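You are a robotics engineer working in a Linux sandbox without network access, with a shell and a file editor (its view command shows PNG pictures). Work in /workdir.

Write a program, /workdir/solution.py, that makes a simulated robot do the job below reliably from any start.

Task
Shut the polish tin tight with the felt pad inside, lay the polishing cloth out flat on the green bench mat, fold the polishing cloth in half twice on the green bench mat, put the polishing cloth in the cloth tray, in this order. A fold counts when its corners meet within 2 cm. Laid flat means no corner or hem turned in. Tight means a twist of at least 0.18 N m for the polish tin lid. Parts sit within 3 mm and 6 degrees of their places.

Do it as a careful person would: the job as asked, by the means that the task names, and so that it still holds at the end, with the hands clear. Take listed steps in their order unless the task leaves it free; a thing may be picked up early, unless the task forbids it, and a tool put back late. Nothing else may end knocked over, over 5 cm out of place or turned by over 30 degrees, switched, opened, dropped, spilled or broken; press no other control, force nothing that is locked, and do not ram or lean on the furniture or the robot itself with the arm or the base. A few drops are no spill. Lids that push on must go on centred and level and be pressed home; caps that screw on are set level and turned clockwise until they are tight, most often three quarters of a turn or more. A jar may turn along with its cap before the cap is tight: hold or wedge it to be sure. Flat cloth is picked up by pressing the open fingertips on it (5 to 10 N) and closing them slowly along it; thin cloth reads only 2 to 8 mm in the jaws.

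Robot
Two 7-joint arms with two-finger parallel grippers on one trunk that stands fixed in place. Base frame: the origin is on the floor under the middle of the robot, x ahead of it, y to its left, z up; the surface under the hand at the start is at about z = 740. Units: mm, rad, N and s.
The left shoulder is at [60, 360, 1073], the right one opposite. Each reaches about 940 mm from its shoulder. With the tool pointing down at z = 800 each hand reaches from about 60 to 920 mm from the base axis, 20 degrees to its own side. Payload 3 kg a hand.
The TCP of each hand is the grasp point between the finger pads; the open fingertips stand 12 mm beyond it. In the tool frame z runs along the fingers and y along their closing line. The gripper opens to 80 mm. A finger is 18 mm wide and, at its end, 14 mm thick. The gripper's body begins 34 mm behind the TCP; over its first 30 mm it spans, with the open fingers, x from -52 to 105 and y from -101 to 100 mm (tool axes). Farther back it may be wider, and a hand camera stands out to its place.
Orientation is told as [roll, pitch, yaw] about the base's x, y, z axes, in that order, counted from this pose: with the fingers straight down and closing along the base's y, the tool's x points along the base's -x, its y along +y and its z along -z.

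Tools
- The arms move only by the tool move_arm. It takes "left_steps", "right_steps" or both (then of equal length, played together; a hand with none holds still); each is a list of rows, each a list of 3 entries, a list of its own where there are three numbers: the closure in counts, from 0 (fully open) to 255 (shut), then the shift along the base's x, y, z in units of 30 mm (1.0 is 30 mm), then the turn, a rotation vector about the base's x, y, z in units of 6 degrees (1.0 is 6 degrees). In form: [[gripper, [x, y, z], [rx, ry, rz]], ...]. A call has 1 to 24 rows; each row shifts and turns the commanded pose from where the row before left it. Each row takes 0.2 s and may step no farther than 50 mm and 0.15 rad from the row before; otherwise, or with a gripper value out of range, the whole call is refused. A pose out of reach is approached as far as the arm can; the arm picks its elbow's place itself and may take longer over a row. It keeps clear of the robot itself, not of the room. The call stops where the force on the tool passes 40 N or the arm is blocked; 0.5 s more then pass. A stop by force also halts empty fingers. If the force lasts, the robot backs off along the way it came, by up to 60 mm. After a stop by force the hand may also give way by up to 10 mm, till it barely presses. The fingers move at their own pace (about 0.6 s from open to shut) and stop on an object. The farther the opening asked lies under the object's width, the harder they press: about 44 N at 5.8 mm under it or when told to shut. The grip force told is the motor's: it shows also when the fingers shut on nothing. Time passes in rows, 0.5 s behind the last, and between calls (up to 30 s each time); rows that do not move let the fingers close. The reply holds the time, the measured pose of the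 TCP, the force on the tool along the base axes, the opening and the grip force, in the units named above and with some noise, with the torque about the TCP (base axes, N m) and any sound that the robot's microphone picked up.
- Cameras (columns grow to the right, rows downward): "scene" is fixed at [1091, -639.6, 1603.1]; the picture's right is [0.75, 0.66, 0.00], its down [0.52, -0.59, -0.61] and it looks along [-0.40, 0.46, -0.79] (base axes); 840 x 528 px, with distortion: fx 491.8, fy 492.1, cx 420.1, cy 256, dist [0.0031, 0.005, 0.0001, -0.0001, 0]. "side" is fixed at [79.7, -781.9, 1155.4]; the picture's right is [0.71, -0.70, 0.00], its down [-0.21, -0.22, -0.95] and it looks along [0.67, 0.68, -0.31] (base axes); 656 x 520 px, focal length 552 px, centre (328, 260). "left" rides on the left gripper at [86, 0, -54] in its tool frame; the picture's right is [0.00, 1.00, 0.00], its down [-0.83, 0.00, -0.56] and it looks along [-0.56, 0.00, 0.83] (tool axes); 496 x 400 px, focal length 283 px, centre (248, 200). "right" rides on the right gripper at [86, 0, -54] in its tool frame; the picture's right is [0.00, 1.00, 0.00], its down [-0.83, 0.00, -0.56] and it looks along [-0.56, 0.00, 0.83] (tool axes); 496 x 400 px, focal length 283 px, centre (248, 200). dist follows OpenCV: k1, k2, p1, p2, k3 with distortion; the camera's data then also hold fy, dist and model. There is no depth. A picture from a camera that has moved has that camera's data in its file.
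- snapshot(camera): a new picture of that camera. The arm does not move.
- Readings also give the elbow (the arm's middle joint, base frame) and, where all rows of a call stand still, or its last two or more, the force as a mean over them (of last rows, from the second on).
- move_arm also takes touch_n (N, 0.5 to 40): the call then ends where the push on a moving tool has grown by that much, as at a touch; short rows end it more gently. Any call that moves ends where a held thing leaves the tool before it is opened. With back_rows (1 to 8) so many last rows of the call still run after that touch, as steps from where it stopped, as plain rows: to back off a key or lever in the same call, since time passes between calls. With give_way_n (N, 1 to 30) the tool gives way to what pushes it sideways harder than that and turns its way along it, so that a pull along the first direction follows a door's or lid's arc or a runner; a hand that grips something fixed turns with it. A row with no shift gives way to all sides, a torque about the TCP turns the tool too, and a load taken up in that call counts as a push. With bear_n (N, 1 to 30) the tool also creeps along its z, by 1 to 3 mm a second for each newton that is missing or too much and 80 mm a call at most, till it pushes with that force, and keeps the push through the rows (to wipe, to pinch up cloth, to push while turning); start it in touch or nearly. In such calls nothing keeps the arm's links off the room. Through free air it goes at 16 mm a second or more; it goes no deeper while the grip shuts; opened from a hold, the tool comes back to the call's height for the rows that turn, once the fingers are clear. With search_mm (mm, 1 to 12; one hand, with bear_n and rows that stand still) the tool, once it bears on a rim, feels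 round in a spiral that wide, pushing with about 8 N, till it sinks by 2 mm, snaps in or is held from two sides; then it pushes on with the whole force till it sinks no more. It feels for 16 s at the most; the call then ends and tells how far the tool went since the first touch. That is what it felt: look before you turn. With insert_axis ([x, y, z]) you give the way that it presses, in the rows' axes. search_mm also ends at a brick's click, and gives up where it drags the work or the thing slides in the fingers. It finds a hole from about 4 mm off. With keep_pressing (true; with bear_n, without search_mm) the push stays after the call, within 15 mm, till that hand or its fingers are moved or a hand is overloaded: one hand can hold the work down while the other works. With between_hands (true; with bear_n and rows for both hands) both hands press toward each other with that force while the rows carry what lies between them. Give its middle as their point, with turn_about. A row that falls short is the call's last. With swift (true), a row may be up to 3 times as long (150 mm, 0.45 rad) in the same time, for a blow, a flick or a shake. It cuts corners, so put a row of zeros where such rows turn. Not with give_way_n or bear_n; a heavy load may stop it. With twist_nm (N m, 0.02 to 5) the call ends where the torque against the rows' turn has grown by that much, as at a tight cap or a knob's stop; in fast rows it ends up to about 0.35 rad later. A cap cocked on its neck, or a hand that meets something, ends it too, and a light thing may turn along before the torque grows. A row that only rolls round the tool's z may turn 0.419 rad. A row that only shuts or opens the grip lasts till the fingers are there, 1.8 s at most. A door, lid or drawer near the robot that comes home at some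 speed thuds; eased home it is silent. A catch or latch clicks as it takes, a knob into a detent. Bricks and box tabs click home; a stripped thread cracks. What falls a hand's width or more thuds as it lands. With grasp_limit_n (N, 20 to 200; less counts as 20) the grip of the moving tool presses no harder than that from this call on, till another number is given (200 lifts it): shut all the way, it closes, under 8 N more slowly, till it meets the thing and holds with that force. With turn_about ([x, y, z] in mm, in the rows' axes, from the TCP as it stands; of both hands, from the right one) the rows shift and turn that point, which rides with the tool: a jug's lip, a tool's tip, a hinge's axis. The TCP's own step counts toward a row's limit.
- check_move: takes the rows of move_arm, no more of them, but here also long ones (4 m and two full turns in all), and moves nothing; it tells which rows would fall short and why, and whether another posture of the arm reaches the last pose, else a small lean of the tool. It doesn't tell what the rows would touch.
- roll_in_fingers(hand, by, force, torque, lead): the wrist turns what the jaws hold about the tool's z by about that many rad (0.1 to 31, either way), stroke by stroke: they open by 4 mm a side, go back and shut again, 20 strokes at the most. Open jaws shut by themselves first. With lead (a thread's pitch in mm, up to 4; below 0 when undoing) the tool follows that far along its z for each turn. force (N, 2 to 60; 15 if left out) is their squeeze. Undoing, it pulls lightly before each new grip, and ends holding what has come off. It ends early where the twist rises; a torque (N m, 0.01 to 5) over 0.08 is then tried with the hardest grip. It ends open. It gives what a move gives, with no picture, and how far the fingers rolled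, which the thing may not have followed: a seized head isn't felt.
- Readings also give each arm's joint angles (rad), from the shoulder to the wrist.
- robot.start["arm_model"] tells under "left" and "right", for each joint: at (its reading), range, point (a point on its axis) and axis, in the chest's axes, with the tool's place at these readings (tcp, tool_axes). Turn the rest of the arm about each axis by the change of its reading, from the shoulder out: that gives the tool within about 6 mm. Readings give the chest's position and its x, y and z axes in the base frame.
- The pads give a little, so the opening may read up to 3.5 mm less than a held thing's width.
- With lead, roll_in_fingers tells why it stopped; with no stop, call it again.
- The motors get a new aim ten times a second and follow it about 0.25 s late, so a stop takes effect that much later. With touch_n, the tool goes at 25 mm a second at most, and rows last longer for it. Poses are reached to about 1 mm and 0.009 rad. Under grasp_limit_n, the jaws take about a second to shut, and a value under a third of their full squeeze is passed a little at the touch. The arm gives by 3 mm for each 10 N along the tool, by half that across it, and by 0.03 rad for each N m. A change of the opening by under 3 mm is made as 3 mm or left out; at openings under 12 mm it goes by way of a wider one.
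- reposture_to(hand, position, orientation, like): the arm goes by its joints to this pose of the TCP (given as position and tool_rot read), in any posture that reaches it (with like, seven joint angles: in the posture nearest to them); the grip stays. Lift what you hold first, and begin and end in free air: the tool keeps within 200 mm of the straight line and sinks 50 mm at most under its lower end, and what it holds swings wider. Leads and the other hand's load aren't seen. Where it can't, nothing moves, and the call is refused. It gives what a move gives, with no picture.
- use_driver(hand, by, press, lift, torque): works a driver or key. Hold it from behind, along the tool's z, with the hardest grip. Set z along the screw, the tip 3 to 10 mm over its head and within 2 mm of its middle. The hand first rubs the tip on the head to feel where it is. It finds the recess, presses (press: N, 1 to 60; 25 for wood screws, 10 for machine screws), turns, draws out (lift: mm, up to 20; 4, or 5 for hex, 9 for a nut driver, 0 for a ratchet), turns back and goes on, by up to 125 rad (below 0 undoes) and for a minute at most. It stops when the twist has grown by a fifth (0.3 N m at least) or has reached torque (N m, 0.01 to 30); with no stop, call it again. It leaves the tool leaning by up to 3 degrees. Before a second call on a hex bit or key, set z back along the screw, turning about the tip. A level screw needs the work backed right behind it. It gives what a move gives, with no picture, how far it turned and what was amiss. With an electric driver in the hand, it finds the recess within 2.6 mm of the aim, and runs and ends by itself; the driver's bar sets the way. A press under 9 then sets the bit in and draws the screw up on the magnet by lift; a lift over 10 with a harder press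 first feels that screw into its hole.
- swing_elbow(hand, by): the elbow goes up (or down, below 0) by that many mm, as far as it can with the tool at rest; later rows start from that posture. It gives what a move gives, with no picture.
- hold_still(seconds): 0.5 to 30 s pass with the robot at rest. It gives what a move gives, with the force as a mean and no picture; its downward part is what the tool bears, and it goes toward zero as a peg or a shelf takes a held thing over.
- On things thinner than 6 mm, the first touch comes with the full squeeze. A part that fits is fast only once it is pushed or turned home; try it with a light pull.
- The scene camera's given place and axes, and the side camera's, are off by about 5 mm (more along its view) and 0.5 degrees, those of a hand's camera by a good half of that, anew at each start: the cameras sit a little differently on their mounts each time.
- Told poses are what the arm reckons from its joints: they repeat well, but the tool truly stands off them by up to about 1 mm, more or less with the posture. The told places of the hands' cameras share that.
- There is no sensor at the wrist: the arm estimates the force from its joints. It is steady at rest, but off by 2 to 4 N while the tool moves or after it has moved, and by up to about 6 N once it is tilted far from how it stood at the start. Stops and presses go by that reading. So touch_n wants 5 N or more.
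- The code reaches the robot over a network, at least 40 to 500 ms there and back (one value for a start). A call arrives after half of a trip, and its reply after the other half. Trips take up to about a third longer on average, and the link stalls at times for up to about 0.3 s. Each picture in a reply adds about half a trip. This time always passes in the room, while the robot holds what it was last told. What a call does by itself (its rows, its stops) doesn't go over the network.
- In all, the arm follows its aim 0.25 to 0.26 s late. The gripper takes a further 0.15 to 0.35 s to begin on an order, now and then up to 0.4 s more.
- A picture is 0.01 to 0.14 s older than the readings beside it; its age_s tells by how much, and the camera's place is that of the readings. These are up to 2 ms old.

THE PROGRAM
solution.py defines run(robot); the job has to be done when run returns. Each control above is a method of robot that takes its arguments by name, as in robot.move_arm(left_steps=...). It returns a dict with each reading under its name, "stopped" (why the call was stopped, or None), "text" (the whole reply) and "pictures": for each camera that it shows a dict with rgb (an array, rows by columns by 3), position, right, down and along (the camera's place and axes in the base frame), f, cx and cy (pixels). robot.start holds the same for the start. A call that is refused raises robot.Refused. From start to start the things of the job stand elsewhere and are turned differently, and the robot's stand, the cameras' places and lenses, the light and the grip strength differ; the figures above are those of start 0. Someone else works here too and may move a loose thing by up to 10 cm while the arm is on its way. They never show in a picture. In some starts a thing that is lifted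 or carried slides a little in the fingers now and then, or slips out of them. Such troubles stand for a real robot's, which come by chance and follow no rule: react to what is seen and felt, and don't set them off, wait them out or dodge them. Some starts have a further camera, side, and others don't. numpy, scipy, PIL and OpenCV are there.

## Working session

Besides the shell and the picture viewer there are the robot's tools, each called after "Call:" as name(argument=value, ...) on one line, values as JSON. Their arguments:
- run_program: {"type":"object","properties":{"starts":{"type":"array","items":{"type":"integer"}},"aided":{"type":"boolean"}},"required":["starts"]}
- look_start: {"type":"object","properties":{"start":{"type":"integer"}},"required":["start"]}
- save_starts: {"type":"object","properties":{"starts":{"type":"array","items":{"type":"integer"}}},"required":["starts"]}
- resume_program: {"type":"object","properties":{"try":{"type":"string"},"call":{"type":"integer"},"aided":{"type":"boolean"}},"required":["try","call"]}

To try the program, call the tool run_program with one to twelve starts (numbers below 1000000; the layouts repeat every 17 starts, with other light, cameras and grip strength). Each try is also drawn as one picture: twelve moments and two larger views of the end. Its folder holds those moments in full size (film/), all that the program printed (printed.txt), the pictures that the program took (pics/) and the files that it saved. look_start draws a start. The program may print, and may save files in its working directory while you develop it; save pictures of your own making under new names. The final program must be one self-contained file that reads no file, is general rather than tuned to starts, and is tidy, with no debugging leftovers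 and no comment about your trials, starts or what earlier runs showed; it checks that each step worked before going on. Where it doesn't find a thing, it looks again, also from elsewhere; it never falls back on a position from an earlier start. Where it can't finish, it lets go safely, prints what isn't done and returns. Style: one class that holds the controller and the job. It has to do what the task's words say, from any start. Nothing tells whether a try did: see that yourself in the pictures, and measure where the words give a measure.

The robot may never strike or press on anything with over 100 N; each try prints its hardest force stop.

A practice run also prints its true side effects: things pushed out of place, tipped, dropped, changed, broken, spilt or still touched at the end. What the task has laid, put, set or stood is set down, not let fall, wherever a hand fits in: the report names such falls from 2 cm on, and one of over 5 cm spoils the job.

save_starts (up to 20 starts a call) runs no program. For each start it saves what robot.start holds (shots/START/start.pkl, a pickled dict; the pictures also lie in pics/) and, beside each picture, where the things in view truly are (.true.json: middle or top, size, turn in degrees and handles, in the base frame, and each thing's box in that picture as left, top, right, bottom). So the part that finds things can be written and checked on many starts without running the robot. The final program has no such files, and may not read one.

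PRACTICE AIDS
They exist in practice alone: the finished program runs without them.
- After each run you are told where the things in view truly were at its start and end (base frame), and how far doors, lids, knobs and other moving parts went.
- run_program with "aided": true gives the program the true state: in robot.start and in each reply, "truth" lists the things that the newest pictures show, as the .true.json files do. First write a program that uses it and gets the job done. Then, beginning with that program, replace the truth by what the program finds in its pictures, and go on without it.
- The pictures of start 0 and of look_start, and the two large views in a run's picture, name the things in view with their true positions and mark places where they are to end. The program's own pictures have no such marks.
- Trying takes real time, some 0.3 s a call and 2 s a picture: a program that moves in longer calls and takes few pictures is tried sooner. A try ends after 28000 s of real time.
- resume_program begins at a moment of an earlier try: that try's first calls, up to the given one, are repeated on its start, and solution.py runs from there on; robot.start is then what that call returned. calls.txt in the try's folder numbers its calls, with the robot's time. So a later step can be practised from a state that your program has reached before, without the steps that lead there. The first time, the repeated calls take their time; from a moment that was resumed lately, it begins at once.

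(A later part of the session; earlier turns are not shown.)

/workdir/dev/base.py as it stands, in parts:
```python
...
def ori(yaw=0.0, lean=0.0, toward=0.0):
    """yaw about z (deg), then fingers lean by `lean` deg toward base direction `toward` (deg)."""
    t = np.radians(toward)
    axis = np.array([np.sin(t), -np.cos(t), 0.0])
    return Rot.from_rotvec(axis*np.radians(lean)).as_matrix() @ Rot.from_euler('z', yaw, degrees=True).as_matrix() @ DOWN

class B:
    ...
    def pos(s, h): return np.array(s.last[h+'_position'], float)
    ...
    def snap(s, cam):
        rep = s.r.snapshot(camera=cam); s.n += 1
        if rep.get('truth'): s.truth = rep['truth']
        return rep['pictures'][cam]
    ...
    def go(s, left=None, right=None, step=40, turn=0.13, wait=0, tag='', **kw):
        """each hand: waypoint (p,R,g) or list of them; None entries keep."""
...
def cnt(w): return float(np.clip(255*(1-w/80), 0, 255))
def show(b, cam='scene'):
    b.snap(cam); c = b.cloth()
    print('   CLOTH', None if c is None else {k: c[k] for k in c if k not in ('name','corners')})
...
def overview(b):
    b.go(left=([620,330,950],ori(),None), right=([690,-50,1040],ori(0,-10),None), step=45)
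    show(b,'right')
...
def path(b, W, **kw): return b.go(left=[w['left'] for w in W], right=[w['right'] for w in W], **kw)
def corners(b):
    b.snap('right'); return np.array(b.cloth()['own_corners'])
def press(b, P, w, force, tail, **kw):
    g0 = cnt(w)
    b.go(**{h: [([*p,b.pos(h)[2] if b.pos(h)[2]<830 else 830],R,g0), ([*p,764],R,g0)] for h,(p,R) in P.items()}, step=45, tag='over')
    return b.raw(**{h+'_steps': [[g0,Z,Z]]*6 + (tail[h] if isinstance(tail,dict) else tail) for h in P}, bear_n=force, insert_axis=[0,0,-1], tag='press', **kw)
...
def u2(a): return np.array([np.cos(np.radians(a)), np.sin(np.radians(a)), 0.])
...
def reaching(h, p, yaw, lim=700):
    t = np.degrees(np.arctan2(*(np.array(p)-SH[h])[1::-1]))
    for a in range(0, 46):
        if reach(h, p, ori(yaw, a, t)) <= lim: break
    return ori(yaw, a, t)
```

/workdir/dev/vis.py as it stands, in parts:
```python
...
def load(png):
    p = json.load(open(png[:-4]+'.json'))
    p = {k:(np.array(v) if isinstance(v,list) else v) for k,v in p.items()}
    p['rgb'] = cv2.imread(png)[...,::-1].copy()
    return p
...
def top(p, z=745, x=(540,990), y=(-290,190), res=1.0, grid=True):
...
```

```bash
cd /workdir && cat dev/base.py && cat dev/mk.sh && ls dev runs
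```

```text
import time, json, pickle
import numpy as np, cv2
from scipy.spatial.transform import Rotation as Rot

DOWN = np.diag([-1.0, 1.0, -1.0])
def ori(yaw=0.0, lean=0.0, toward=0.0):
    """yaw about z (deg), then fingers lean by `lean` deg toward base direction `toward` (deg)."""
    t = np.radians(toward)
    axis = np.array([np.sin(t), -np.cos(t), 0.0])
    return Rot.from_rotvec(axis*np.radians(lean)).as_matrix() @ Rot.from_euler('z', yaw, degrees=True).as_matrix() @ DOWN

class B:
    def __init__(s, robot):
        s.r = robot; s.last = robot.start; s.n = 0; s.t0 = time.time()
        s.grip = {h: float(np.clip(255*(1-s.last[h+'_grip_width']/80), 0, 255)) for h in ('left','right')}
        for h in s.grip:
            if s.last[h+'_finger_force'] > 5: s.grip[h] = 255
        s.truth = robot.start.get('truth')
    def pos(s, h): return np.array(s.last[h+'_position'], float)
    def rot(s, h): return Rot.from_euler('xyz', s.last[h+'_tool_rot']).as_matrix() @ DOWN
    def note(s, rep, tag=''):
        s.n += 1
        if 'left_position' in rep: s.last = rep
        if rep.get('truth'): s.truth = rep['truth']
        o = f"[{s.n}] {tag} t={rep.get('time')} real={time.time()-s.t0:.0f} stop={str(rep.get('stopped'))[:70]}"
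        for h in getattr(s,'hands',('left','right')):
            if h+'_position' in rep:
                o += f"\n     {h[0]} p={rep[h+'_position']} r={rep[h+'_tool_rot']} F={rep[h+'_force']} M={rep[h+'_moment']} w={rep[h+'_grip_width']} ff={rep[h+'_finger_force']}"
        extra = [l for l in rep['text'].split('\n') if not l.startswith(('left_','right_','time','chest','left joints','right joints','stopped in'))]
        if extra: o += '\n     ' + ' | '.join(extra)[:500]
        if not getattr(s,"quiet",False) or rep.get("stopped") or "out of reach" in rep["text"]: print(o)
        return rep
    def cloth(s):
        t = s.truth
        if isinstance(t, dict): t = t.get('things', t)
        for x in t or []:
            if x['name']=='polishing cloth': return x
    def thing(s, name):
        t = s.truth
        if isinstance(t, dict): t = t.get('things', t)
        for x in t or []:
            if x['name']==name: return x
    def snap(s, cam):
        rep = s.r.snapshot(camera=cam); s.n += 1
        if rep.get('truth'): s.truth = rep['truth']
        return rep['pictures'][cam]
    def play(s, paths, tag='', **kw):
        """paths: hand -> list of (p, R, grip) absolute poses."""
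        rows = {}
        for h, path in paths.items():
            p, R = s.pos(h), s.rot(h); rr = []
            for q, Q, g in path:
                rr.append([float(g), ((np.array(q)-p)/30).tolist(), (Rot.from_matrix(Q@R.T).as_rotvec()/np.radians(6)).tolist()])
                p, R = np.array(q,float), Q
            rows[h] = rr; s.grip[h] = path[-1][2]
        n = len(next(iter(rows.values()))); s.hands = tuple(rows)
        for i in range(0, n, 24):
            rep = s.note(s.r.move_arm(**{h+'_steps': rr[i:i+24] for h, rr in rows.items()}, **kw), tag)
            if rep['stopped']: break
        return rep
    def go(s, left=None, right=None, step=40, turn=0.13, wait=0, tag='', **kw):
        """each hand: waypoint (p,R,g) or list of them; None entries keep."""
        T = {h: (t if isinstance(t, list) else [t]) for h, t in (('left',left),('right',right)) if t is not None}
        cur = {h: (s.pos(h), s.rot(h), s.grip[h]) for h in T}
        paths = {h: [] for h in T}
        for k in range(len(next(iter(T.values())))):
            nxt = {h: tuple(c if v is None else v for c, v in zip(cur[h], T[h][k])) for h in T}
            rv = {h: Rot.from_matrix(nxt[h][1]@cur[h][1].T).as_rotvec() for h in T}
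            n = max(1, *[int(np.ceil(max(np.linalg.norm(np.array(nxt[h][0])-cur[h][0])/step, np.linalg.norm(rv[h])/turn))) for h in T])
            for h in T:
                for i in range(1, n+1):
                    a = i/n
                    paths[h].append((cur[h][0]+(np.array(nxt[h][0])-cur[h][0])*a, Rot.from_rotvec(rv[h]*a).as_matrix()@cur[h][1], nxt[h][2]))
                cur[h] = (np.array(nxt[h][0],float), nxt[h][1], nxt[h][2])
        for h in T: paths[h] += [paths[h][-1]]*wait
        return s.play(paths, tag, **kw)
    def raw(s, tag='', **kw):
        s.hands = tuple(h for h in ('left','right') if h+'_steps' in kw)
        for h in s.hands: s.grip[h] = kw[h+'_steps'][-1][0]
        return s.note(s.r.move_arm(**kw), tag)
def cnt(w): return float(np.clip(255*(1-w/80), 0, 255))
def show(b, cam='scene'):
    b.snap(cam); c = b.cloth()
    print('   CLOTH', None if c is None else {k: c[k] for k in c if k not in ('name','corners')})
def pinch(b, targets, w=40, force=7, z0=765, rows=10):
    """targets: hand -> (xy, R)"""
    b.go(**{h: [([*xy, max(z0+40, 0)], R, cnt(w)), ([*xy, z0], R, cnt(w))] for h, (xy, R) in targets.items()}, tag='over')
    for h, (xy, R) in targets.items():
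        b.go(**{h: ([*xy, 748], R, cnt(w))}, step=3, touch_n=5, tag='touch')
        g0 = cnt(w)
        b.raw(**{h+'_steps': [[g0,[0,0,0],[0,0,0]]]*3 + [[g0+(255-g0)*(i+1)/rows,[0,0,0],[0,0,0]] for i in range(rows)]+[[255,[0,0,0],[0,0,0]]]*2}, bear_n=force, tag='pinch')
def reach(h, p, R):
    z = R[:,2]; d = np.array(p,float) - 207*z - np.array([60, 360 if h=='left' else -360, 1073])
    a = d@z; r = np.linalg.norm(d-a*z)
    return np.hypot(a, r-88)
def lean_for(h, p, yaw=0, lim=708):
    for a in range(0, 31):
        if reach(h, p, ori(yaw, a)) <= lim: return a
    return 30
def overview(b):
    b.go(left=([620,330,950],ori(),None), right=([690,-50,1040],ori(0,-10),None), step=45)
    show(b,'right')
def drag(b, moves, depth=1.5):
    """moves: hand -> (xy0, xy1)"""
    R = {h: ori(0, max(lean_for(h,[*m[0],758]), lean_for(h,[*m[1],758]))) for h, m in moves.items()}
    off = {h: -R[h][:2,2]*14 for h in moves}
    b.go(**{h: [([*(m[0]+off[h]),830],R[h],255), ([*(m[0]+off[h]),768],R[h],255)] for h,m in moves.items()}, step=45)
    for h, m in moves.items():
        b.go(**{h: ([*(m[0]+off[h]),748],R[h],255)}, step=3, touch_n=5, tag='touch')
    b.go(**{h: ([*(m[1]+off[h]), b.pos(h)[2]-depth],R[h],255) for h,m in moves.items()}, step=6, tag='drag')
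    b.go(**{h: (b.pos(h)+[0,0,70],None,None) for h in moves})
Z = [0,0,0]
def pinch2(b, T, w=26, force=6, rows=3):
    """T: hand -> (tip xy, yaw)"""
    P = {}
    for h,(xy,yaw) in T.items():
        R = ori(yaw, lean_for(h,[*xy,758],yaw)); P[h] = (np.array(xy,float)-R[:2,2]*13, R)
    g0 = cnt(w)
    b.go(**{h: [([*p,830],R,g0), ([*p,767],R,g0)] for h,(p,R) in P.items()}, step=45, tag='over')
    for h,(p,R) in P.items():
        b.go(**{h: ([*p,748],R,g0)}, step=3, touch_n=5, tag='touch')
        b.raw(**{h+'_steps': [[g0,Z,Z]]*3 + [[g0+(255-g0)*(i+1)/rows,Z,Z] for i in range(rows)]}, bear_n=force, tag='pinch')
    b.go(**{h: (b.pos(h)+[0,0,20],None,255) for h in P}, step=10, tag='lift')
    return all(b.last[h+'_grip_width']>1 for h in P)
def drag2(b, h, p0, p1, force=4):
    R = ori(0, max(lean_for(h,[*p0,758]), lean_for(h,[*p1,758]))); off = -R[:2,2]*8
    b.go(**{h: [([*(p0+off),830],R,255), ([*(p0+off),767],R,255)]}, step=45)
    b.go(**{h: ([*(p0+off),748],R,255)}, step=3, touch_n=5, tag='touch')
    d = np.array([*(np.array(p1)-p0),0.]); n = int(np.ceil(np.linalg.norm(d)/6))
    b.raw(**{h+'_steps': [[255,Z,Z]]*2+[[255,(d/n/30).tolist(),Z]]*n}, bear_n=force, insert_axis=[0,0,-1], tag='drag')
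    b.go(**{h: (b.pos(h)+[0,0,70],None,None)})
def pinch3(b, T, w=54, force=8, **kw):
    """T: hand -> (tip xy, R)"""
    P = {h: (np.array(xy,float)-R[:2,2]*10, R) for h,(xy,R) in T.items()}
    g0 = cnt(w)
    b.go(**{h: [([*p,830],R,g0), ([*p,768],R,g0)] for h,(p,R) in P.items()}, step=45, tag='over')
    b.go(**{h: ([*p,748],R,g0) for h,(p,R) in P.items()}, step=3, touch_n=5, tag='touch')
    b.raw(**{h+'_steps': [[g0,Z,Z]]*5 + [[255,Z,Z]]*2 for h in P}, bear_n=force, insert_axis=[0,0,-1], tag='pinch', **kw)
    b.go(**{h: (b.pos(h)+[0,0,20],None,255) for h in P}, step=10, tag='lift')
    return all(b.last[h+'_grip_width']>1 for h in P)
def path(b, W, **kw): return b.go(left=[w['left'] for w in W], right=[w['right'] for w in W], **kw)
def corners(b):
    b.snap('right'); return np.array(b.cloth()['own_corners'])
def press(b, P, w, force, tail, **kw):
    g0 = cnt(w)
    b.go(**{h: [([*p,b.pos(h)[2] if b.pos(h)[2]<830 else 830],R,g0), ([*p,764],R,g0)] for h,(p,R) in P.items()}, step=45, tag='over')
    return b.raw(**{h+'_steps': [[g0,Z,Z]]*6 + (tail[h] if isinstance(tail,dict) else tail) for h in P}, bear_n=force, insert_axis=[0,0,-1], tag='press', **kw)
def rake(b, T, w=60, force=8, rows=8, keep=1.0, z0=765, **kw):
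    """T: hand -> (outer finger inner-face xy, unit dir (outer->inner), yaw, tilt deg). inner finger stays."""
    P = {}; tail = {}
    for h,(o,d,yaw,tilt) in T.items():
        d = np.array(d,float); o = np.array(o,float)
        R = ori(yaw, tilt, np.degrees(np.arctan2(d[1],d[0])))
        P[h] = (o+d*w/2-R[:2,2]*12, R)
        sh = [*(d*keep*w/2/rows/30), 0]
        tail[h] = [[cnt(w*(1-(i+1)/rows)), sh, Z] for i in range(rows)]
    return press(b, P, w, force, tail, **kw)
def lift(b, hs, dz=50): b.go(**{h: (b.pos(h)+[0,0,dz],None,255) for h in hs}, step=15, tag='lift')
def unrake(b, T, w, rows=4, z=766):
    b.go(**{h: (b.pos(h)*[1,1,0]+[0,0,z],None,None) for h in T}, step=15)
    b.raw(**{h+'_steps': [[cnt(w*(i+1)/rows), [*(-np.array(T[h][1])*w/2/rows/30),0], Z] for i in range(rows)]+[[cnt(w),Z,Z]]*2 for h in T})
    b.go(**{h: (b.pos(h)+[0,0,45],None,None) for h in T})
def chk(b, **T):
    rows = {}
    for h, W in T.items():
        p, R = b.pos(h), b.rot(h); rr = []
        for q, Q in W:
            rr.append([128, ((np.array(q)-p)/30).tolist(), (Rot.from_matrix(Q@R.T).as_rotvec()/np.radians(6)).tolist()]); p, R = np.array(q,float), Q
        rows[h+'_steps'] = rr
    return b.r.check_move(**rows)
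def u2(a): return np.array([np.cos(np.radians(a)), np.sin(np.radians(a)), 0.])
def nip(b, T, s=18, w=64, force=6, **kw):
    """T: hand -> (corner xy, inward deg, lean); camera outward"""
    P = {}
    for h,(c,a,lean) in T.items():
        R = ori(a, lean, a)
        P[h] = (np.array(c,float)[:2]+u2(a)[:2]*s-R[:2,2]*12, R)
    return press(b, P, w, force, [[255,Z,Z]], **kw)
def pair(x, y, z, psi, half, ll=12, lr=12, tw=0):
    n = u2(90-psi); p = np.array([x,y,z],float)
    aL, aR = -psi-90+tw, -psi+90-tw
    return dict(left=(p+n*half, ori(aL, ll, aL), None), right=(p-n*half, ori(aR, lr, aR), None))
SH = {'left': np.array([60,360,1073.]), 'right': np.array([60,-360,1073.])}
def reaching(h, p, yaw, lim=700):
    t = np.degrees(np.arctan2(*(np.array(p)-SH[h])[1::-1]))
    for a in range(0, 46):
        if reach(h, p, ori(yaw, a, t)) <= lim: break
    return ori(yaw, a, t)
#!/bin/bash
cat /workdir/dev/base.py "$1" > /workdir/solution.py
dev:
base.py
e1.py
e10.py
e11.py
e12.py
e13.py
e14.py
e15.py
e16.py
e17.py
e18.py
e19.py
e2.py
e20.py
e21.py
e22.py
e23.py
e24.py
e25.py
e26.py
e3.py
e4.py
e5.py
e6.py
e7.py
e8.py
e9.py
last.sh
mix.py
mk.sh
mont.py
tops.sh
vis.py

runs:
002_start0
003_start0
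004_start0
005_start0
006_start0
007_start0
008_start0
009_start0
010_start0
011_start0
012_start0
013_start0
014_start0
015_start0
016_start0
017_start0
018_start0
019_start0
020_start0
021_start0
022_start0
023_start0
024_start0
025_start0
026_start0
027_start0
028_start0
029_start0
030_start0
031_start0
032_start0
```

```bash
cd /workdir && cat dev/e21.py && echo ------- && cat dev/e26.py && echo ------ && cat dev/e22.py && echo ----- && cat dev/vis.py dev/mix.py dev/mont.py
```

```text
def run(robot):
    b = B(robot)
    c = corners(b); x = c[:,0].mean()
    yl, yr = (c[0,1]+c[3,1])/2-16, (c[1,1]+c[2,1])/2+16
    P = {'left': ([x,yl],ori(-90)), 'right': ([x,yr],ori(-90))}
    press(b, P, 54, 8, [[255,Z,Z]])
    half=(yl-yr)/2; yc=(yl+yr)/2
    def both(p, z, phi):
        e = u2(90+phi)*half; p = np.array([p[0],p[1],z])
        return {h: (q, reaching(h,q,phi-90), None) for h,q in (('left',p+e),('right',p-e))}
    path(b,[both([x,yc],850,0), both([x,yc],950,0)], step=25)
    phi=40; ctr = np.array([742,-60,0.]); u=u2(phi); F = ctr-u*85
    S = F+u*180; p0=np.array([x,yc,0])
    path(b,[both(p0+(S-p0)*a, 950-10*a, phi*a) for a in np.linspace(0,1,5)[1:]], step=20, wait=3)
    show(b,'side')
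    path(b,[both(S,925,phi), both(F+u*165,908,phi), both(F+u*110,852,phi)], step=20)
    show(b,'side')
    path(b,[both(F+u*50,790,phi), both(F+u*18,768,phi)], step=20)
    show(b,'side')
    b.go(left=(None,None,cnt(20)), right=(None,None,cnt(20)), wait=1)
    b.go(left=(b.pos('left')+[0,0,70],None,None), right=(b.pos('right')+[0,0,70],None,None))
    overview(b)
-------
def run(robot):
    b = B(robot); b.quiet=True
    print(corners(b).tolist())
    H = {'left': np.array([728,70.]), 'right': np.array([739,-150.])}
    H['right'] = np.array([738,-150.]); H['left']=np.array([728,75.])
    P = {h: (H[h]-[16,0], ori(0)) for h in H}
    press(b, P, 0, 4, [[255,[-4/30,0,0],Z]]*5)
    b.go(**{h: ([*(H[h]-[10,0]),800],ori(0,-12),cnt(54)) for h in H}, wait=3)
    b.snap('left'); b.snap('right'); print(b.cloth()['own_corners'])
    P = {h: (H[h]-[6.3+5,0], ori(0,-12)) for h in H}
    rep = press(b, P, 54, 8, [[255,Z,Z]])
    print([(rep[h+'_position'], rep[h+'_force'], rep[h+'_grip_width']) for h in P])
    b.snap('left'); b.snap('right')
    lift(b, P, 50)
    b.snap('left'); b.snap('right'); b.snap('side'); b.snap('scene')
    print([(b.last[h+'_grip_width'], b.last[h+'_finger_force']) for h in P], b.cloth()['own_corners'])
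------
def run(robot):
    b = B(robot)
    def two(c, z, phi, ll, lr):
        u = u2(-phi); c = np.array([c[0],c[1],z])
        return (c-u*76, ori(-phi, ll, -phi)), (c+u*72, ori(180-phi, lr, 180-phi))
    for phi, cx in ((0,675),(10,695),(18,712),(25,730)):
      for ll, lr in ((12,0),(20,0),(20,8),(24,0)):
        c = np.array([cx,-50,0.]); 
        W = [two(c,830,phi,ll,lr), two(c,759,phi,ll,lr), two(c,850,phi,ll,lr), two(c,945,phi,ll,lr), two(c,945,40,ll,0), two(c+u2(-130)*100,770,40,ll,0)]
        L = [([600,150,880], ori(0,10))]*2+[w[0] for w in W]
        R = [([700,-250,880], ori(80)), ([720,-200,850], ori(160-phi))]+[w[1] for w in W]
        rep = chk(b, left=L, right=R)
        print(phi, ll, lr, rep['text'][:330].replace('\n',' | ').replace('another posture of the arm reaches the last pose','AP'))
-----
import cv2, json, numpy as np, sys
def load(png):
    p = json.load(open(png[:-4]+'.json'))
    p = {k:(np.array(v) if isinstance(v,list) else v) for k,v in p.items()}
    p['rgb'] = cv2.imread(png)[...,::-1].copy()
    return p
def project(p, P):
    d = np.asarray(P,float) - p['position']
    z = d@p['along']; x = d@p['right']/z; y = d@p['down']/z
    if 'dist' in p:
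        k1,k2,p1,p2,k3 = p['dist']; r=x*x+y*y; s=1+k1*r+k2*r*r+k3*r**3
        x,y = x*s+2*p1*x*y+p2*(r+2*x*x), y*s+p1*(r+2*y*y)+2*p2*x*y
    u = np.stack([p['cx']+p['f']*x, p['cy']+p.get('fy',p['f'])*y],-1)
    u[z<=0] = -1e4
    return u
def top(p, z=745, x=(540,990), y=(-290,190), res=1.0, grid=True):
    X,Y = np.meshgrid(np.arange(x[1],x[0],-res), np.arange(y[1],y[0],-res), indexing='ij')
    u = project(p, np.stack([X,Y,X*0+z],-1)).astype(np.float32)
    im = cv2.remap(p['rgb'][...,::-1], u[...,0], u[...,1], cv2.INTER_CUBIC).copy()
    if grid:
        for gx in range(0,1200,50):
            for gy in range(-700,700,50):
                c=(int((y[1]-gy)/res), int((x[1]-gx)/res))
                cv2.circle(im,c,1,(255,255,255),-1)
                if gy==int(y[1]//50*50): cv2.putText(im,str(gx),(0,c[1]),0,0.35,(255,255,255),1)
                if gx==int(x[1]//50*50): cv2.putText(im,str(gy),(c[0]-10,10),0,0.35,(255,255,255),1)
    return im
if __name__=='__main__':
    from mont import mont
    mont([top(load(f)) for f in sys.argv[2:]], '/workdir/v/t.png', int(sys.argv[1]))
import sys, glob, os
from vis import *
from mont import mont
R = sorted(glob.glob('/workdir/runs/*'))[-1] if len(sys.argv)<3 else sys.argv[2]
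ims=[]
for f in sorted(glob.glob(R+'/pics/*.png')):
    n=os.path.basename(f)
    if n.startswith('000_'): continue
    p=load(f)
    if n.endswith(('right.png','left.png')) and p['position'][2]>950: im=top(p)
    else:
        im=cv2.imread(f); s=480/im.shape[1]; im=cv2.resize(im,None,fx=s,fy=s,interpolation=cv2.INTER_AREA)
    cv2.putText(im,n,(200,30),0,0.5,(0,255,255),1); ims.append(im)
mont(ims,'/workdir/v/m.png',int(sys.argv[1]))
print(R); print(open(R+'/calls.txt').read().split('\n')[-2])
import sys, cv2, numpy as np
def mont(files, out, cols=2, scale=1.0, label=True):
    ims=[]
    for f in files:
        im=cv2.imread(f) if isinstance(f,str) else f
        im=cv2.resize(im,None,fx=scale,fy=scale,interpolation=cv2.INTER_CUBIC if scale>1 else cv2.INTER_AREA)
        if label and isinstance(f,str): cv2.putText(im,f.split('/')[-1],(4,14),0,0.5,(0,255,255),1)
        ims.append(im)
    H=max(i.shape[0] for i in ims); W=max(i.shape[1] for i in ims)
    rows=(len(ims)+cols-1)//cols
    o=np.zeros((rows*H,cols*W,3),np.uint8)
    for k,im in enumerate(ims):
        o[k//cols*H:k//cols*H+im.shape[0],k%cols*W:k%cols*W+im.shape[1]]=im
    cv2.imwrite(out,o)
if __name__=='__main__':
    mont(sys.argv[4:], sys.argv[1], int(sys.argv[2]), float(sys.argv[3]))
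```

View /workdir/start0/pics/000_scene.png

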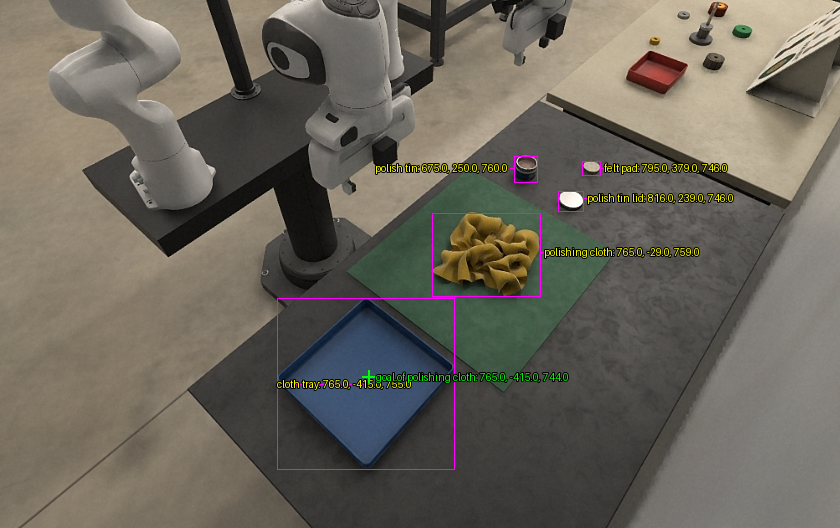

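```bash
cd /workdir && cat start0/pics/000_scene.true.json 2>/dev/null | head -100; ls start0/pics shots/0 shots/0/pics; python3 -c "
import json
print(json.dumps(json.load(open('shots/0/pics/000_scene.true.json'))))"; ls runs/028_start0; cat runs/028_start0/printed.txt | tail -20
```

```text
shots/0:
pics
start.pkl

shots/0/pics:
000_left.json
000_left.png
000_left.true.json
000_right.json
000_right.png
000_right.true.json
000_scene.json
000_scene.png
000_scene.true.json
000_side.json
000_side.png
000_side.true.json

start0/pics:
000_left.json
000_left.png
000_right.json
000_right.png
000_scene.json
000_scene.png
000_side.json
000_side.png
{"time_s": 0.0, "things": [{"name": "polish tin", "centre": [675.0, 250.0, 760.0], "size": [56.0, 56.0, 40.0], "yaw": -78.0, "tilt": 0, "foot_top_z": [740.0, 780.0], "box": [514, 156, 537, 182]}, {"name": "felt pad", "centre": [795.0, 379.0, 746.0], "size": [42.0, 42.0, 12.0], "yaw": -65.0, "tilt": 0, "foot_top_z": [740.0, 752.0], "box": [582, 161, 600, 175]}, {"name": "polish tin lid", "centre": [816.0, 239.0, 746.0], "size": [58.0, 58.0, 12.0], "yaw": -101.0, "tilt": 0, "foot_top_z": [740.0, 752.0], "box": [558, 191, 583, 211]}, {"name": "polishing cloth", "centre": [765.0, -29.0, 759.0], "corners": [[660.0, 30.0, 745.0], [696.0, -147.0, 745.0], [876.0, -73.0, 768.0], [822.0, 87.0, 745.0]], "top_z": 794.0, "own_corners": [[660.0, 30.0, 745.0], [696.0, -147.0, 745.0], [853.0, -97.0, 745.0], [822.0, 87.0, 745.0]], "lies_open": 0.33, "box": [432, 213, 540, 296]}, {"name": "green bench mat", "top": [765.0, -50.0, 744.0], "size": [430.0, 410.0], "yaw": -90.0}, {"name": "cloth tray", "top": [765.0, -415.0, 744.0], "size": [229.0, 229.0], "yaw": -90.0}, {"name": "cloth tray", "centre": [765.0, -415.0, 755.0], "size": [235.0, 235.0, 30.0],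 "yaw": -90.0, "tilt": 0, "foot_top_z": [740.0, 770.0], "box": [277, 298, 454, 469]}]}
calls.txt
film
film.png
pics
printed.txt
solution.py
     r p=[912.3, -116.4, 940.0] r=[0.551, -0.225, -0.939] F=[0.0, 1.7, 0.9] M=[-0.18, 0.27, -0.07] w=2.2 ff=43.7
   CLOTH {'centre': [822.0, -1.0, 863.0], 'top_z': 946.0, 'own_corners': [[695.0, 123.0, 787.0], [925.0, -124.0, 778.0], [941.0, -120.0, 787.0], [725.0, 135.0, 802.0]], 'lies_open': 0.12}
[8]  t=252.3 real=24 stop=None
     l p=[664.0, 72.5, 852.4] r=[0.004, 0.003, -0.874] F=[1.2, -1.6, 0.9] M=[0.09, -0.08, 0.12] w=2.2 ff=32.0
     r p=[859.9, -160.3, 852.6] r=[0.173, -0.087, -0.873] F=[1.8, 2.5, -0.6] M=[-0.2, 0.3, 0.01] w=2.2 ff=44.5
   CLOTH {'centre': [775.0, -38.0, 787.0], 'top_z': 855.0, 'own_corners': [[679.0, 108.0, 745.0], [912.0, -132.0, 745.0], [928.0, -126.0, 746.0], [705.0, 116.0, 745.0]], 'lies_open': 0.27}
[10]  t=254.4 real=30 stop=None
     l p=[593.4, 13.7, 768.6] r=[-0.002, -0.005, -0.866] F=[1.6, -0.4, 2.7] M=[0.05, 0.0, 0.06] w=2.1 ff=32.5
     r p=[788.0, -219.0, 768.0] r=[0.0, -0.002, -0.873] F=[0.2, 1.8, 1.1] M=[-0.06, 0.08, 0.01] w=2.2 ff=44.2
   CLOTH {'centre': [740.0, -64.0, 748.0], 'top_z': 774.0, 'own_corners': [[672.0, 113.0, 745.0], [910.0, -132.0, 745.0], [914.0, -133.0, 747.0], [679.0, 108.0, 748.0]], 'lies_open': 0.49}
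[12]  t=256.0 real=33 stop=None
     l p=[593.2, 13.6, 767.6] r=[-0.004, -0.004, -0.866] F=[-0.1, -0.3, 0.9] M=[0.01, -0.09, 0.15] w=20.1 ff=0.0
     r p=[787.9, -219.2, 767.4] r=[-0.002, -0.002, -0.873] F=[-0.2, 2.0, 2.3] M=[-0.13, 0.2, -0.02] w=20.2 ff=0.1
[13]  t=257.1 real=34 stop=None
     l p=[592.7, 13.6, 838.3] r=[0.0, -0.002, -0.867] F=[0.2, -1.0, 0.4] M=[0.11, 0.0, 0.12] w=20.1 ff=0.2
     r p=[788.1, -218.8, 837.8] r=[-0.002, -0.003, -0.873] F=[1.0, 0.2, -0.4] M=[-0.03, 0.3, 0.0] w=20.2 ff=0.0
[14]  t=260.1 real=35 stop=None
     l p=[619.9, 328.5, 949.5] r=[0.002, -0.001, -0.002] F=[-0.3, 0.3, 0.9] M=[-0.15, -0.1, -0.06] w=20.1 ff=0.0
     r p=[689.7, -49.9, 1039.9] r=[0.002, 0.18, -0.002] F=[0.7, -0.1, 0.3] M=[0.06, 0.2, -0.02] w=20.2 ff=0.0
   CLOTH {'centre': [739.0, -65.0, 747.0], 'top_z': 770.0, 'own_corners': [[672.0, 113.0, 745.0], [910.0, -132.0, 745.0], [914.0, -133.0, 746.0], [679.0, 109.0, 748.0]], 'lies_open': 0.52}
```

```bash
cd /workdir/dev && cat > e27.py <<'EOF'
def run(robot):
    b = B(robot); b.quiet=True
    c = corners(b); x = c[:,0].mean()-5
    yl, yr = (c[0,1]+c[3,1])/2-16, (c[1,1]+c[2,1])/2+16
    P = {'left': ([x,yl],ori(-90)), 'right': ([x,yr],ori(90))}
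    b.go(left=([x,yl,880],ori(-90),cnt(54)), right=([x,yr,880],ori(90),cnt(54)), wait=2)
    press(b, P, 54, 8, [[255,Z,Z]])
    half=(yl-yr)/2; yc=(yl+yr)/2
    def both(p, z, phi):
        e = u2(90-phi)*half; p = np.array([p[0],p[1],z])
        return {h: (q, reaching(h,q,y-phi), None) for h,q,y in (('left',p+e,-90),('right',p-e,90))}
    path(b,[both([x,yc],850,0), both([x,yc],950,0)], step=25)
    phi=18; ctr = np.array([718,-50,0.]); u=-u2(-phi); F = ctr-u*85
    S = F+u*180; p0=np.array([x,yc,0])
    path(b,[both(p0+(S-p0)*a, 950-10*a, phi*a) for a in np.linspace(0,1,5)[1:]], step=20, wait=3)
    show(b,'side')
    path(b,[both(S,925,phi), both(F+u*165,908,phi), both(F+u*110,852,phi), both(F+u*50,790,phi), both(F+u*18,768,phi)], step=20)
    show(b,'side')
    b.go(left=(None,None,cnt(20)), right=(None,None,cnt(20)), wait=1)
    b.go(left=(b.pos('left')+[0,0,70],None,None), right=(b.pos('right')+[0,0,70],None,None))
    overview(b)
EOF
./mk.sh e27.py
```

```text
(no output)
```

Call:
resume_program(try="runs/015_start0", call=126, aided=true)

```text
start 0: the program ran to its end; ended at 257 s after 13 calls; force stops 0; side effects: none; picture: runs/033_start0/film.png
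truly, at the start (base frame, mm): polish tin middle [675.0, 250.0, 760.0], turned -78.0 degrees; felt pad middle [795.0, 379.0, 746.0], turned -65.0 degrees; polish tin lid middle [816.0, 239.0, 746.0], turned -101.0 degrees; polishing cloth middle [765.0, -29.0, 759.0], its own corners [[660.0, 30.0, 745.0], [696.0, -147.0, 745.0], [853.0, -97.0, 745.0], [822.0, 87.0, 745.0]], 33% lying open; green bench mat top [765.0, -50.0, 744.0], turned -90.0 degrees; cloth tray top [765.0, -415.0, 744.0], turned -90.0 degrees; cloth tray middle [765.0, -415.0, 755.0], turned -90.0 degrees
truly, at the end (base frame, mm): polish tin middle [675.0, 250.0, 760.0], turned -78.0 degrees; felt pad middle [795.0, 379.0, 746.0], turned -65.0 degrees; polish tin lid middle [816.0, 239.0, 746.0], turned -101.0 degrees; polishing cloth middle [716.0, -56.0, 747.0], its own corners [[696.0, 138.0, 748.0], [587.0, -184.0, 750.0], [591.0, -196.0, 745.0], [702.0, 123.0, 745.0]], 53% lying open; green bench mat top [765.0, -50.0, 744.0], turned -90.0 degrees; cloth tray top [765.0, -415.0, 744.0], turned -90.0 degrees
   CLOTH {'centre': [624.0, -26.0, 853.0], 'top_z': 943.0, 'own_corners': [[662.0, 145.0, 779.0], [560.0, -176.0, 778.0], [566.0, -187.0, 775.0], [673.0, 131.0, 777.0]], 'lies_open': 0.09}
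   CLOTH {'centre': [715.0, -56.0, 748.0], 'top_z': 772.0, 'own_corners': [[697.0, 138.0, 747.0], [587.0, -184.0, 750.0], [591.0, -196.0, 745.0], [702.0, 123.0, 745.0]], 'lies_open': 0.5}
   CLOTH {'centre': [716.0, -56.0, 747.0], 'top_z': 763.0, 'own_corners': [[696.0, 138.0, 748.0], [587.0, -184.0, 750.0], [591.0, -196.0, 745.0], [702.0, 123.0, 745.0]], 'lies_open': 0.53}
```

```bash
cd /workdir/dev && python3 mix.py 3; cat ../runs/033_start0/calls.txt | tail -5
```

```text
/workdir/runs/033_start0
139 256.6 s snapshot
135 249.5 s snapshot
136 250.9 s move_arm
137 252.1 s move_arm
138 256.5 s move_arm
139 256.6 s snapshot
```

View /workdir/v/m.png

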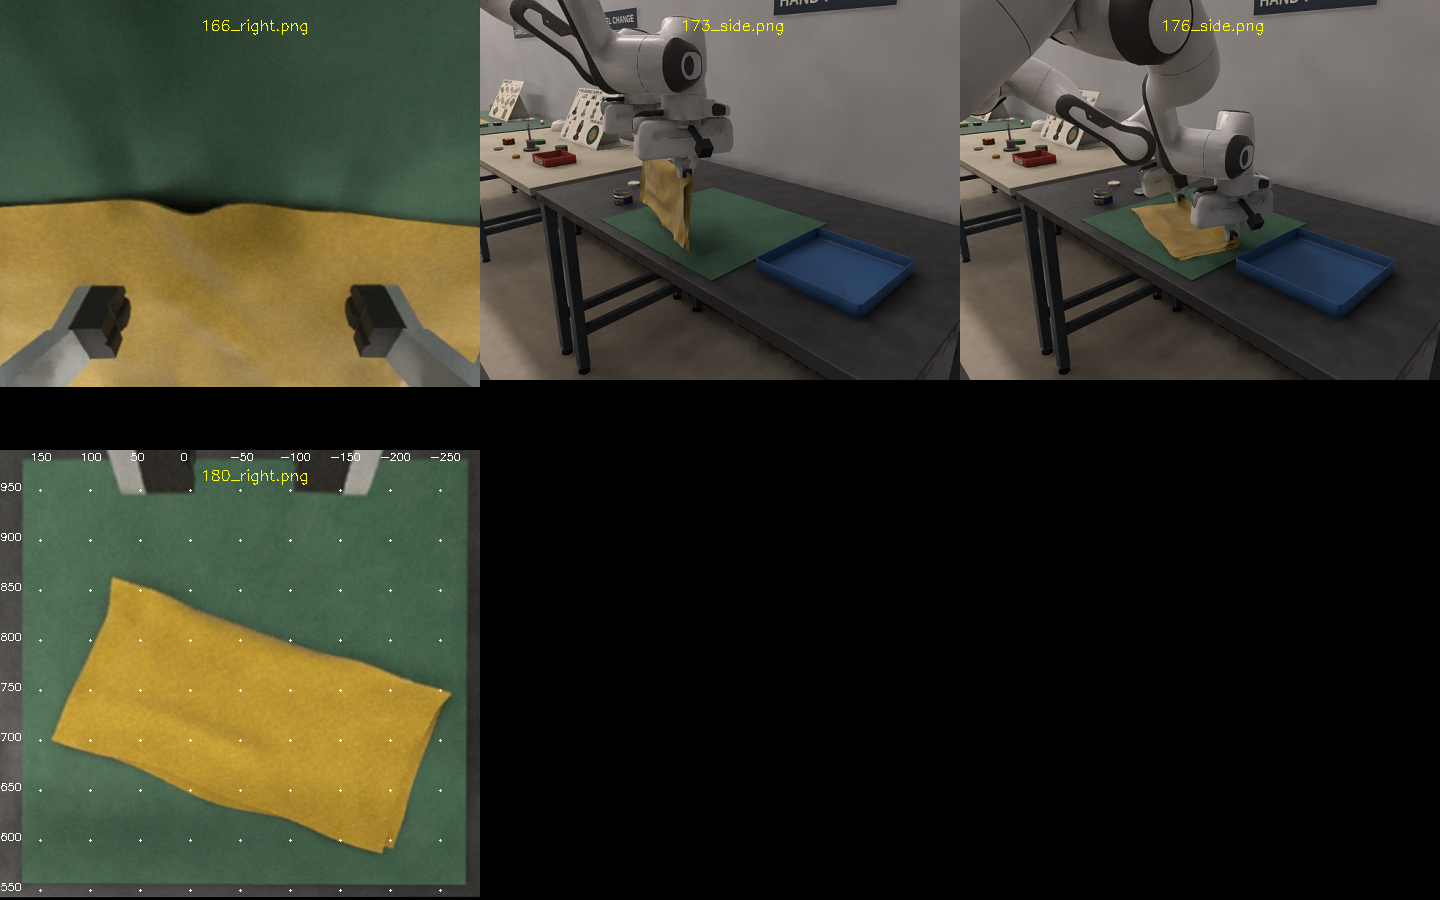

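```bash
cd /workdir/dev && python3 -c "
from vis import *
p=load('../runs/033_start0/pics/180_right.png')
im=top(p,z=747,x=(560,880),y=(-280,160),res=0.35,grid=False)
g=cv2.cvtColor(im,cv2.COLOR_BGR2GRAY).astype(float)
g=np.clip((g-130)*4,0,255).astype(np.uint8)
cv2.imwrite('../v/t.png',g)
"
```

```text
(no output)
```

View /workdir/v/t.png

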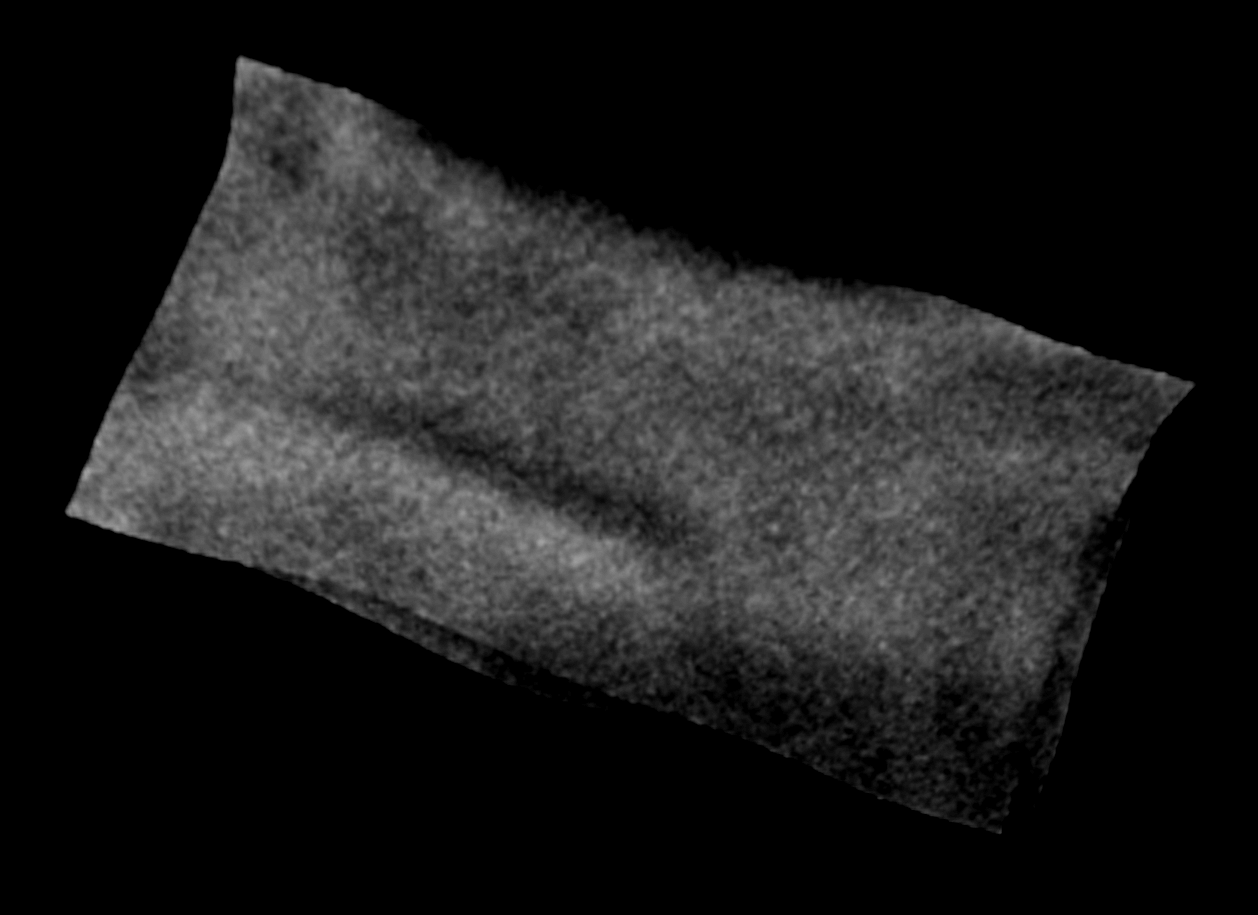

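```bash
cd /workdir/dev && cat > e28.py <<'EOF'
def run(robot):
    b = B(robot); b.quiet=True
    phi=18; d=u2(-phi); n=u2(90-phi)
    Hm=np.array([638.5,-26,0]); O=Hm+d*164
    L=Hm+d*8.5; R=O-d*13
    RL, RR = ori(-phi,22,-phi), ori(180-phi)
    b.go(left=[([600,200,880],ori(0,10),cnt(54)),([600,150,880],ori(0,10),cnt(54))], right=[([700,-250,900],ori(80),cnt(54)),([720,-200,850],ori(160-phi),cnt(54))], wait=2)
    b.go(left=(L+[0,0,810],RL,None), right=(R+[0,0,810],RR,None), wait=1)
    b.snap('left')
    P={'left':(L[:2],RL),'right':(R[:2],RR)}
    rep=press(b,P,54,8,[[255,Z,Z]])
    print([(rep[h+'_position'], rep[h+'_force'], rep[h+'_grip_width'], rep[h+'_finger_force']) for h in P])
    half=np.linalg.norm(R-L)/2; c0=(L+R)/2
    def both(p,z,phi):
        d=u2(-phi); p=np.array([p[0],p[1],z])
        return {'left':(p-d*half,ori(-phi,22,-phi),None),'right':(p+d*half,ori(180-phi),None)}
    path(b,[both(c0,810,phi)],step=15)
    b.snap('left'); show(b,'side'); show(b,'scene')
    path(b,[both(c0,945,phi)],step=25,wait=2)
    show(b,'side'); show(b,'scene')
    u=n; F=c0-u*150
    path(b,[both(F+u*180,925,phi), both(F+u*165,908,phi), both(F+u*110,852,phi)], step=20)
    show(b,'side')
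    path(b,[both(F+u*50,790,phi), both(F+u*18,770,phi)], step=20)
    show(b,'side'); show(b,'scene')
    b.go(left=(None,None,cnt(20)), right=(None,None,cnt(20)), wait=1)
    b.go(left=(b.pos('left')+[0,0,70],None,None), right=(b.pos('right')+[0,0,70],None,None))
    overview(b)
EOF
./mk.sh e28.py
```

```text
(no output)
```

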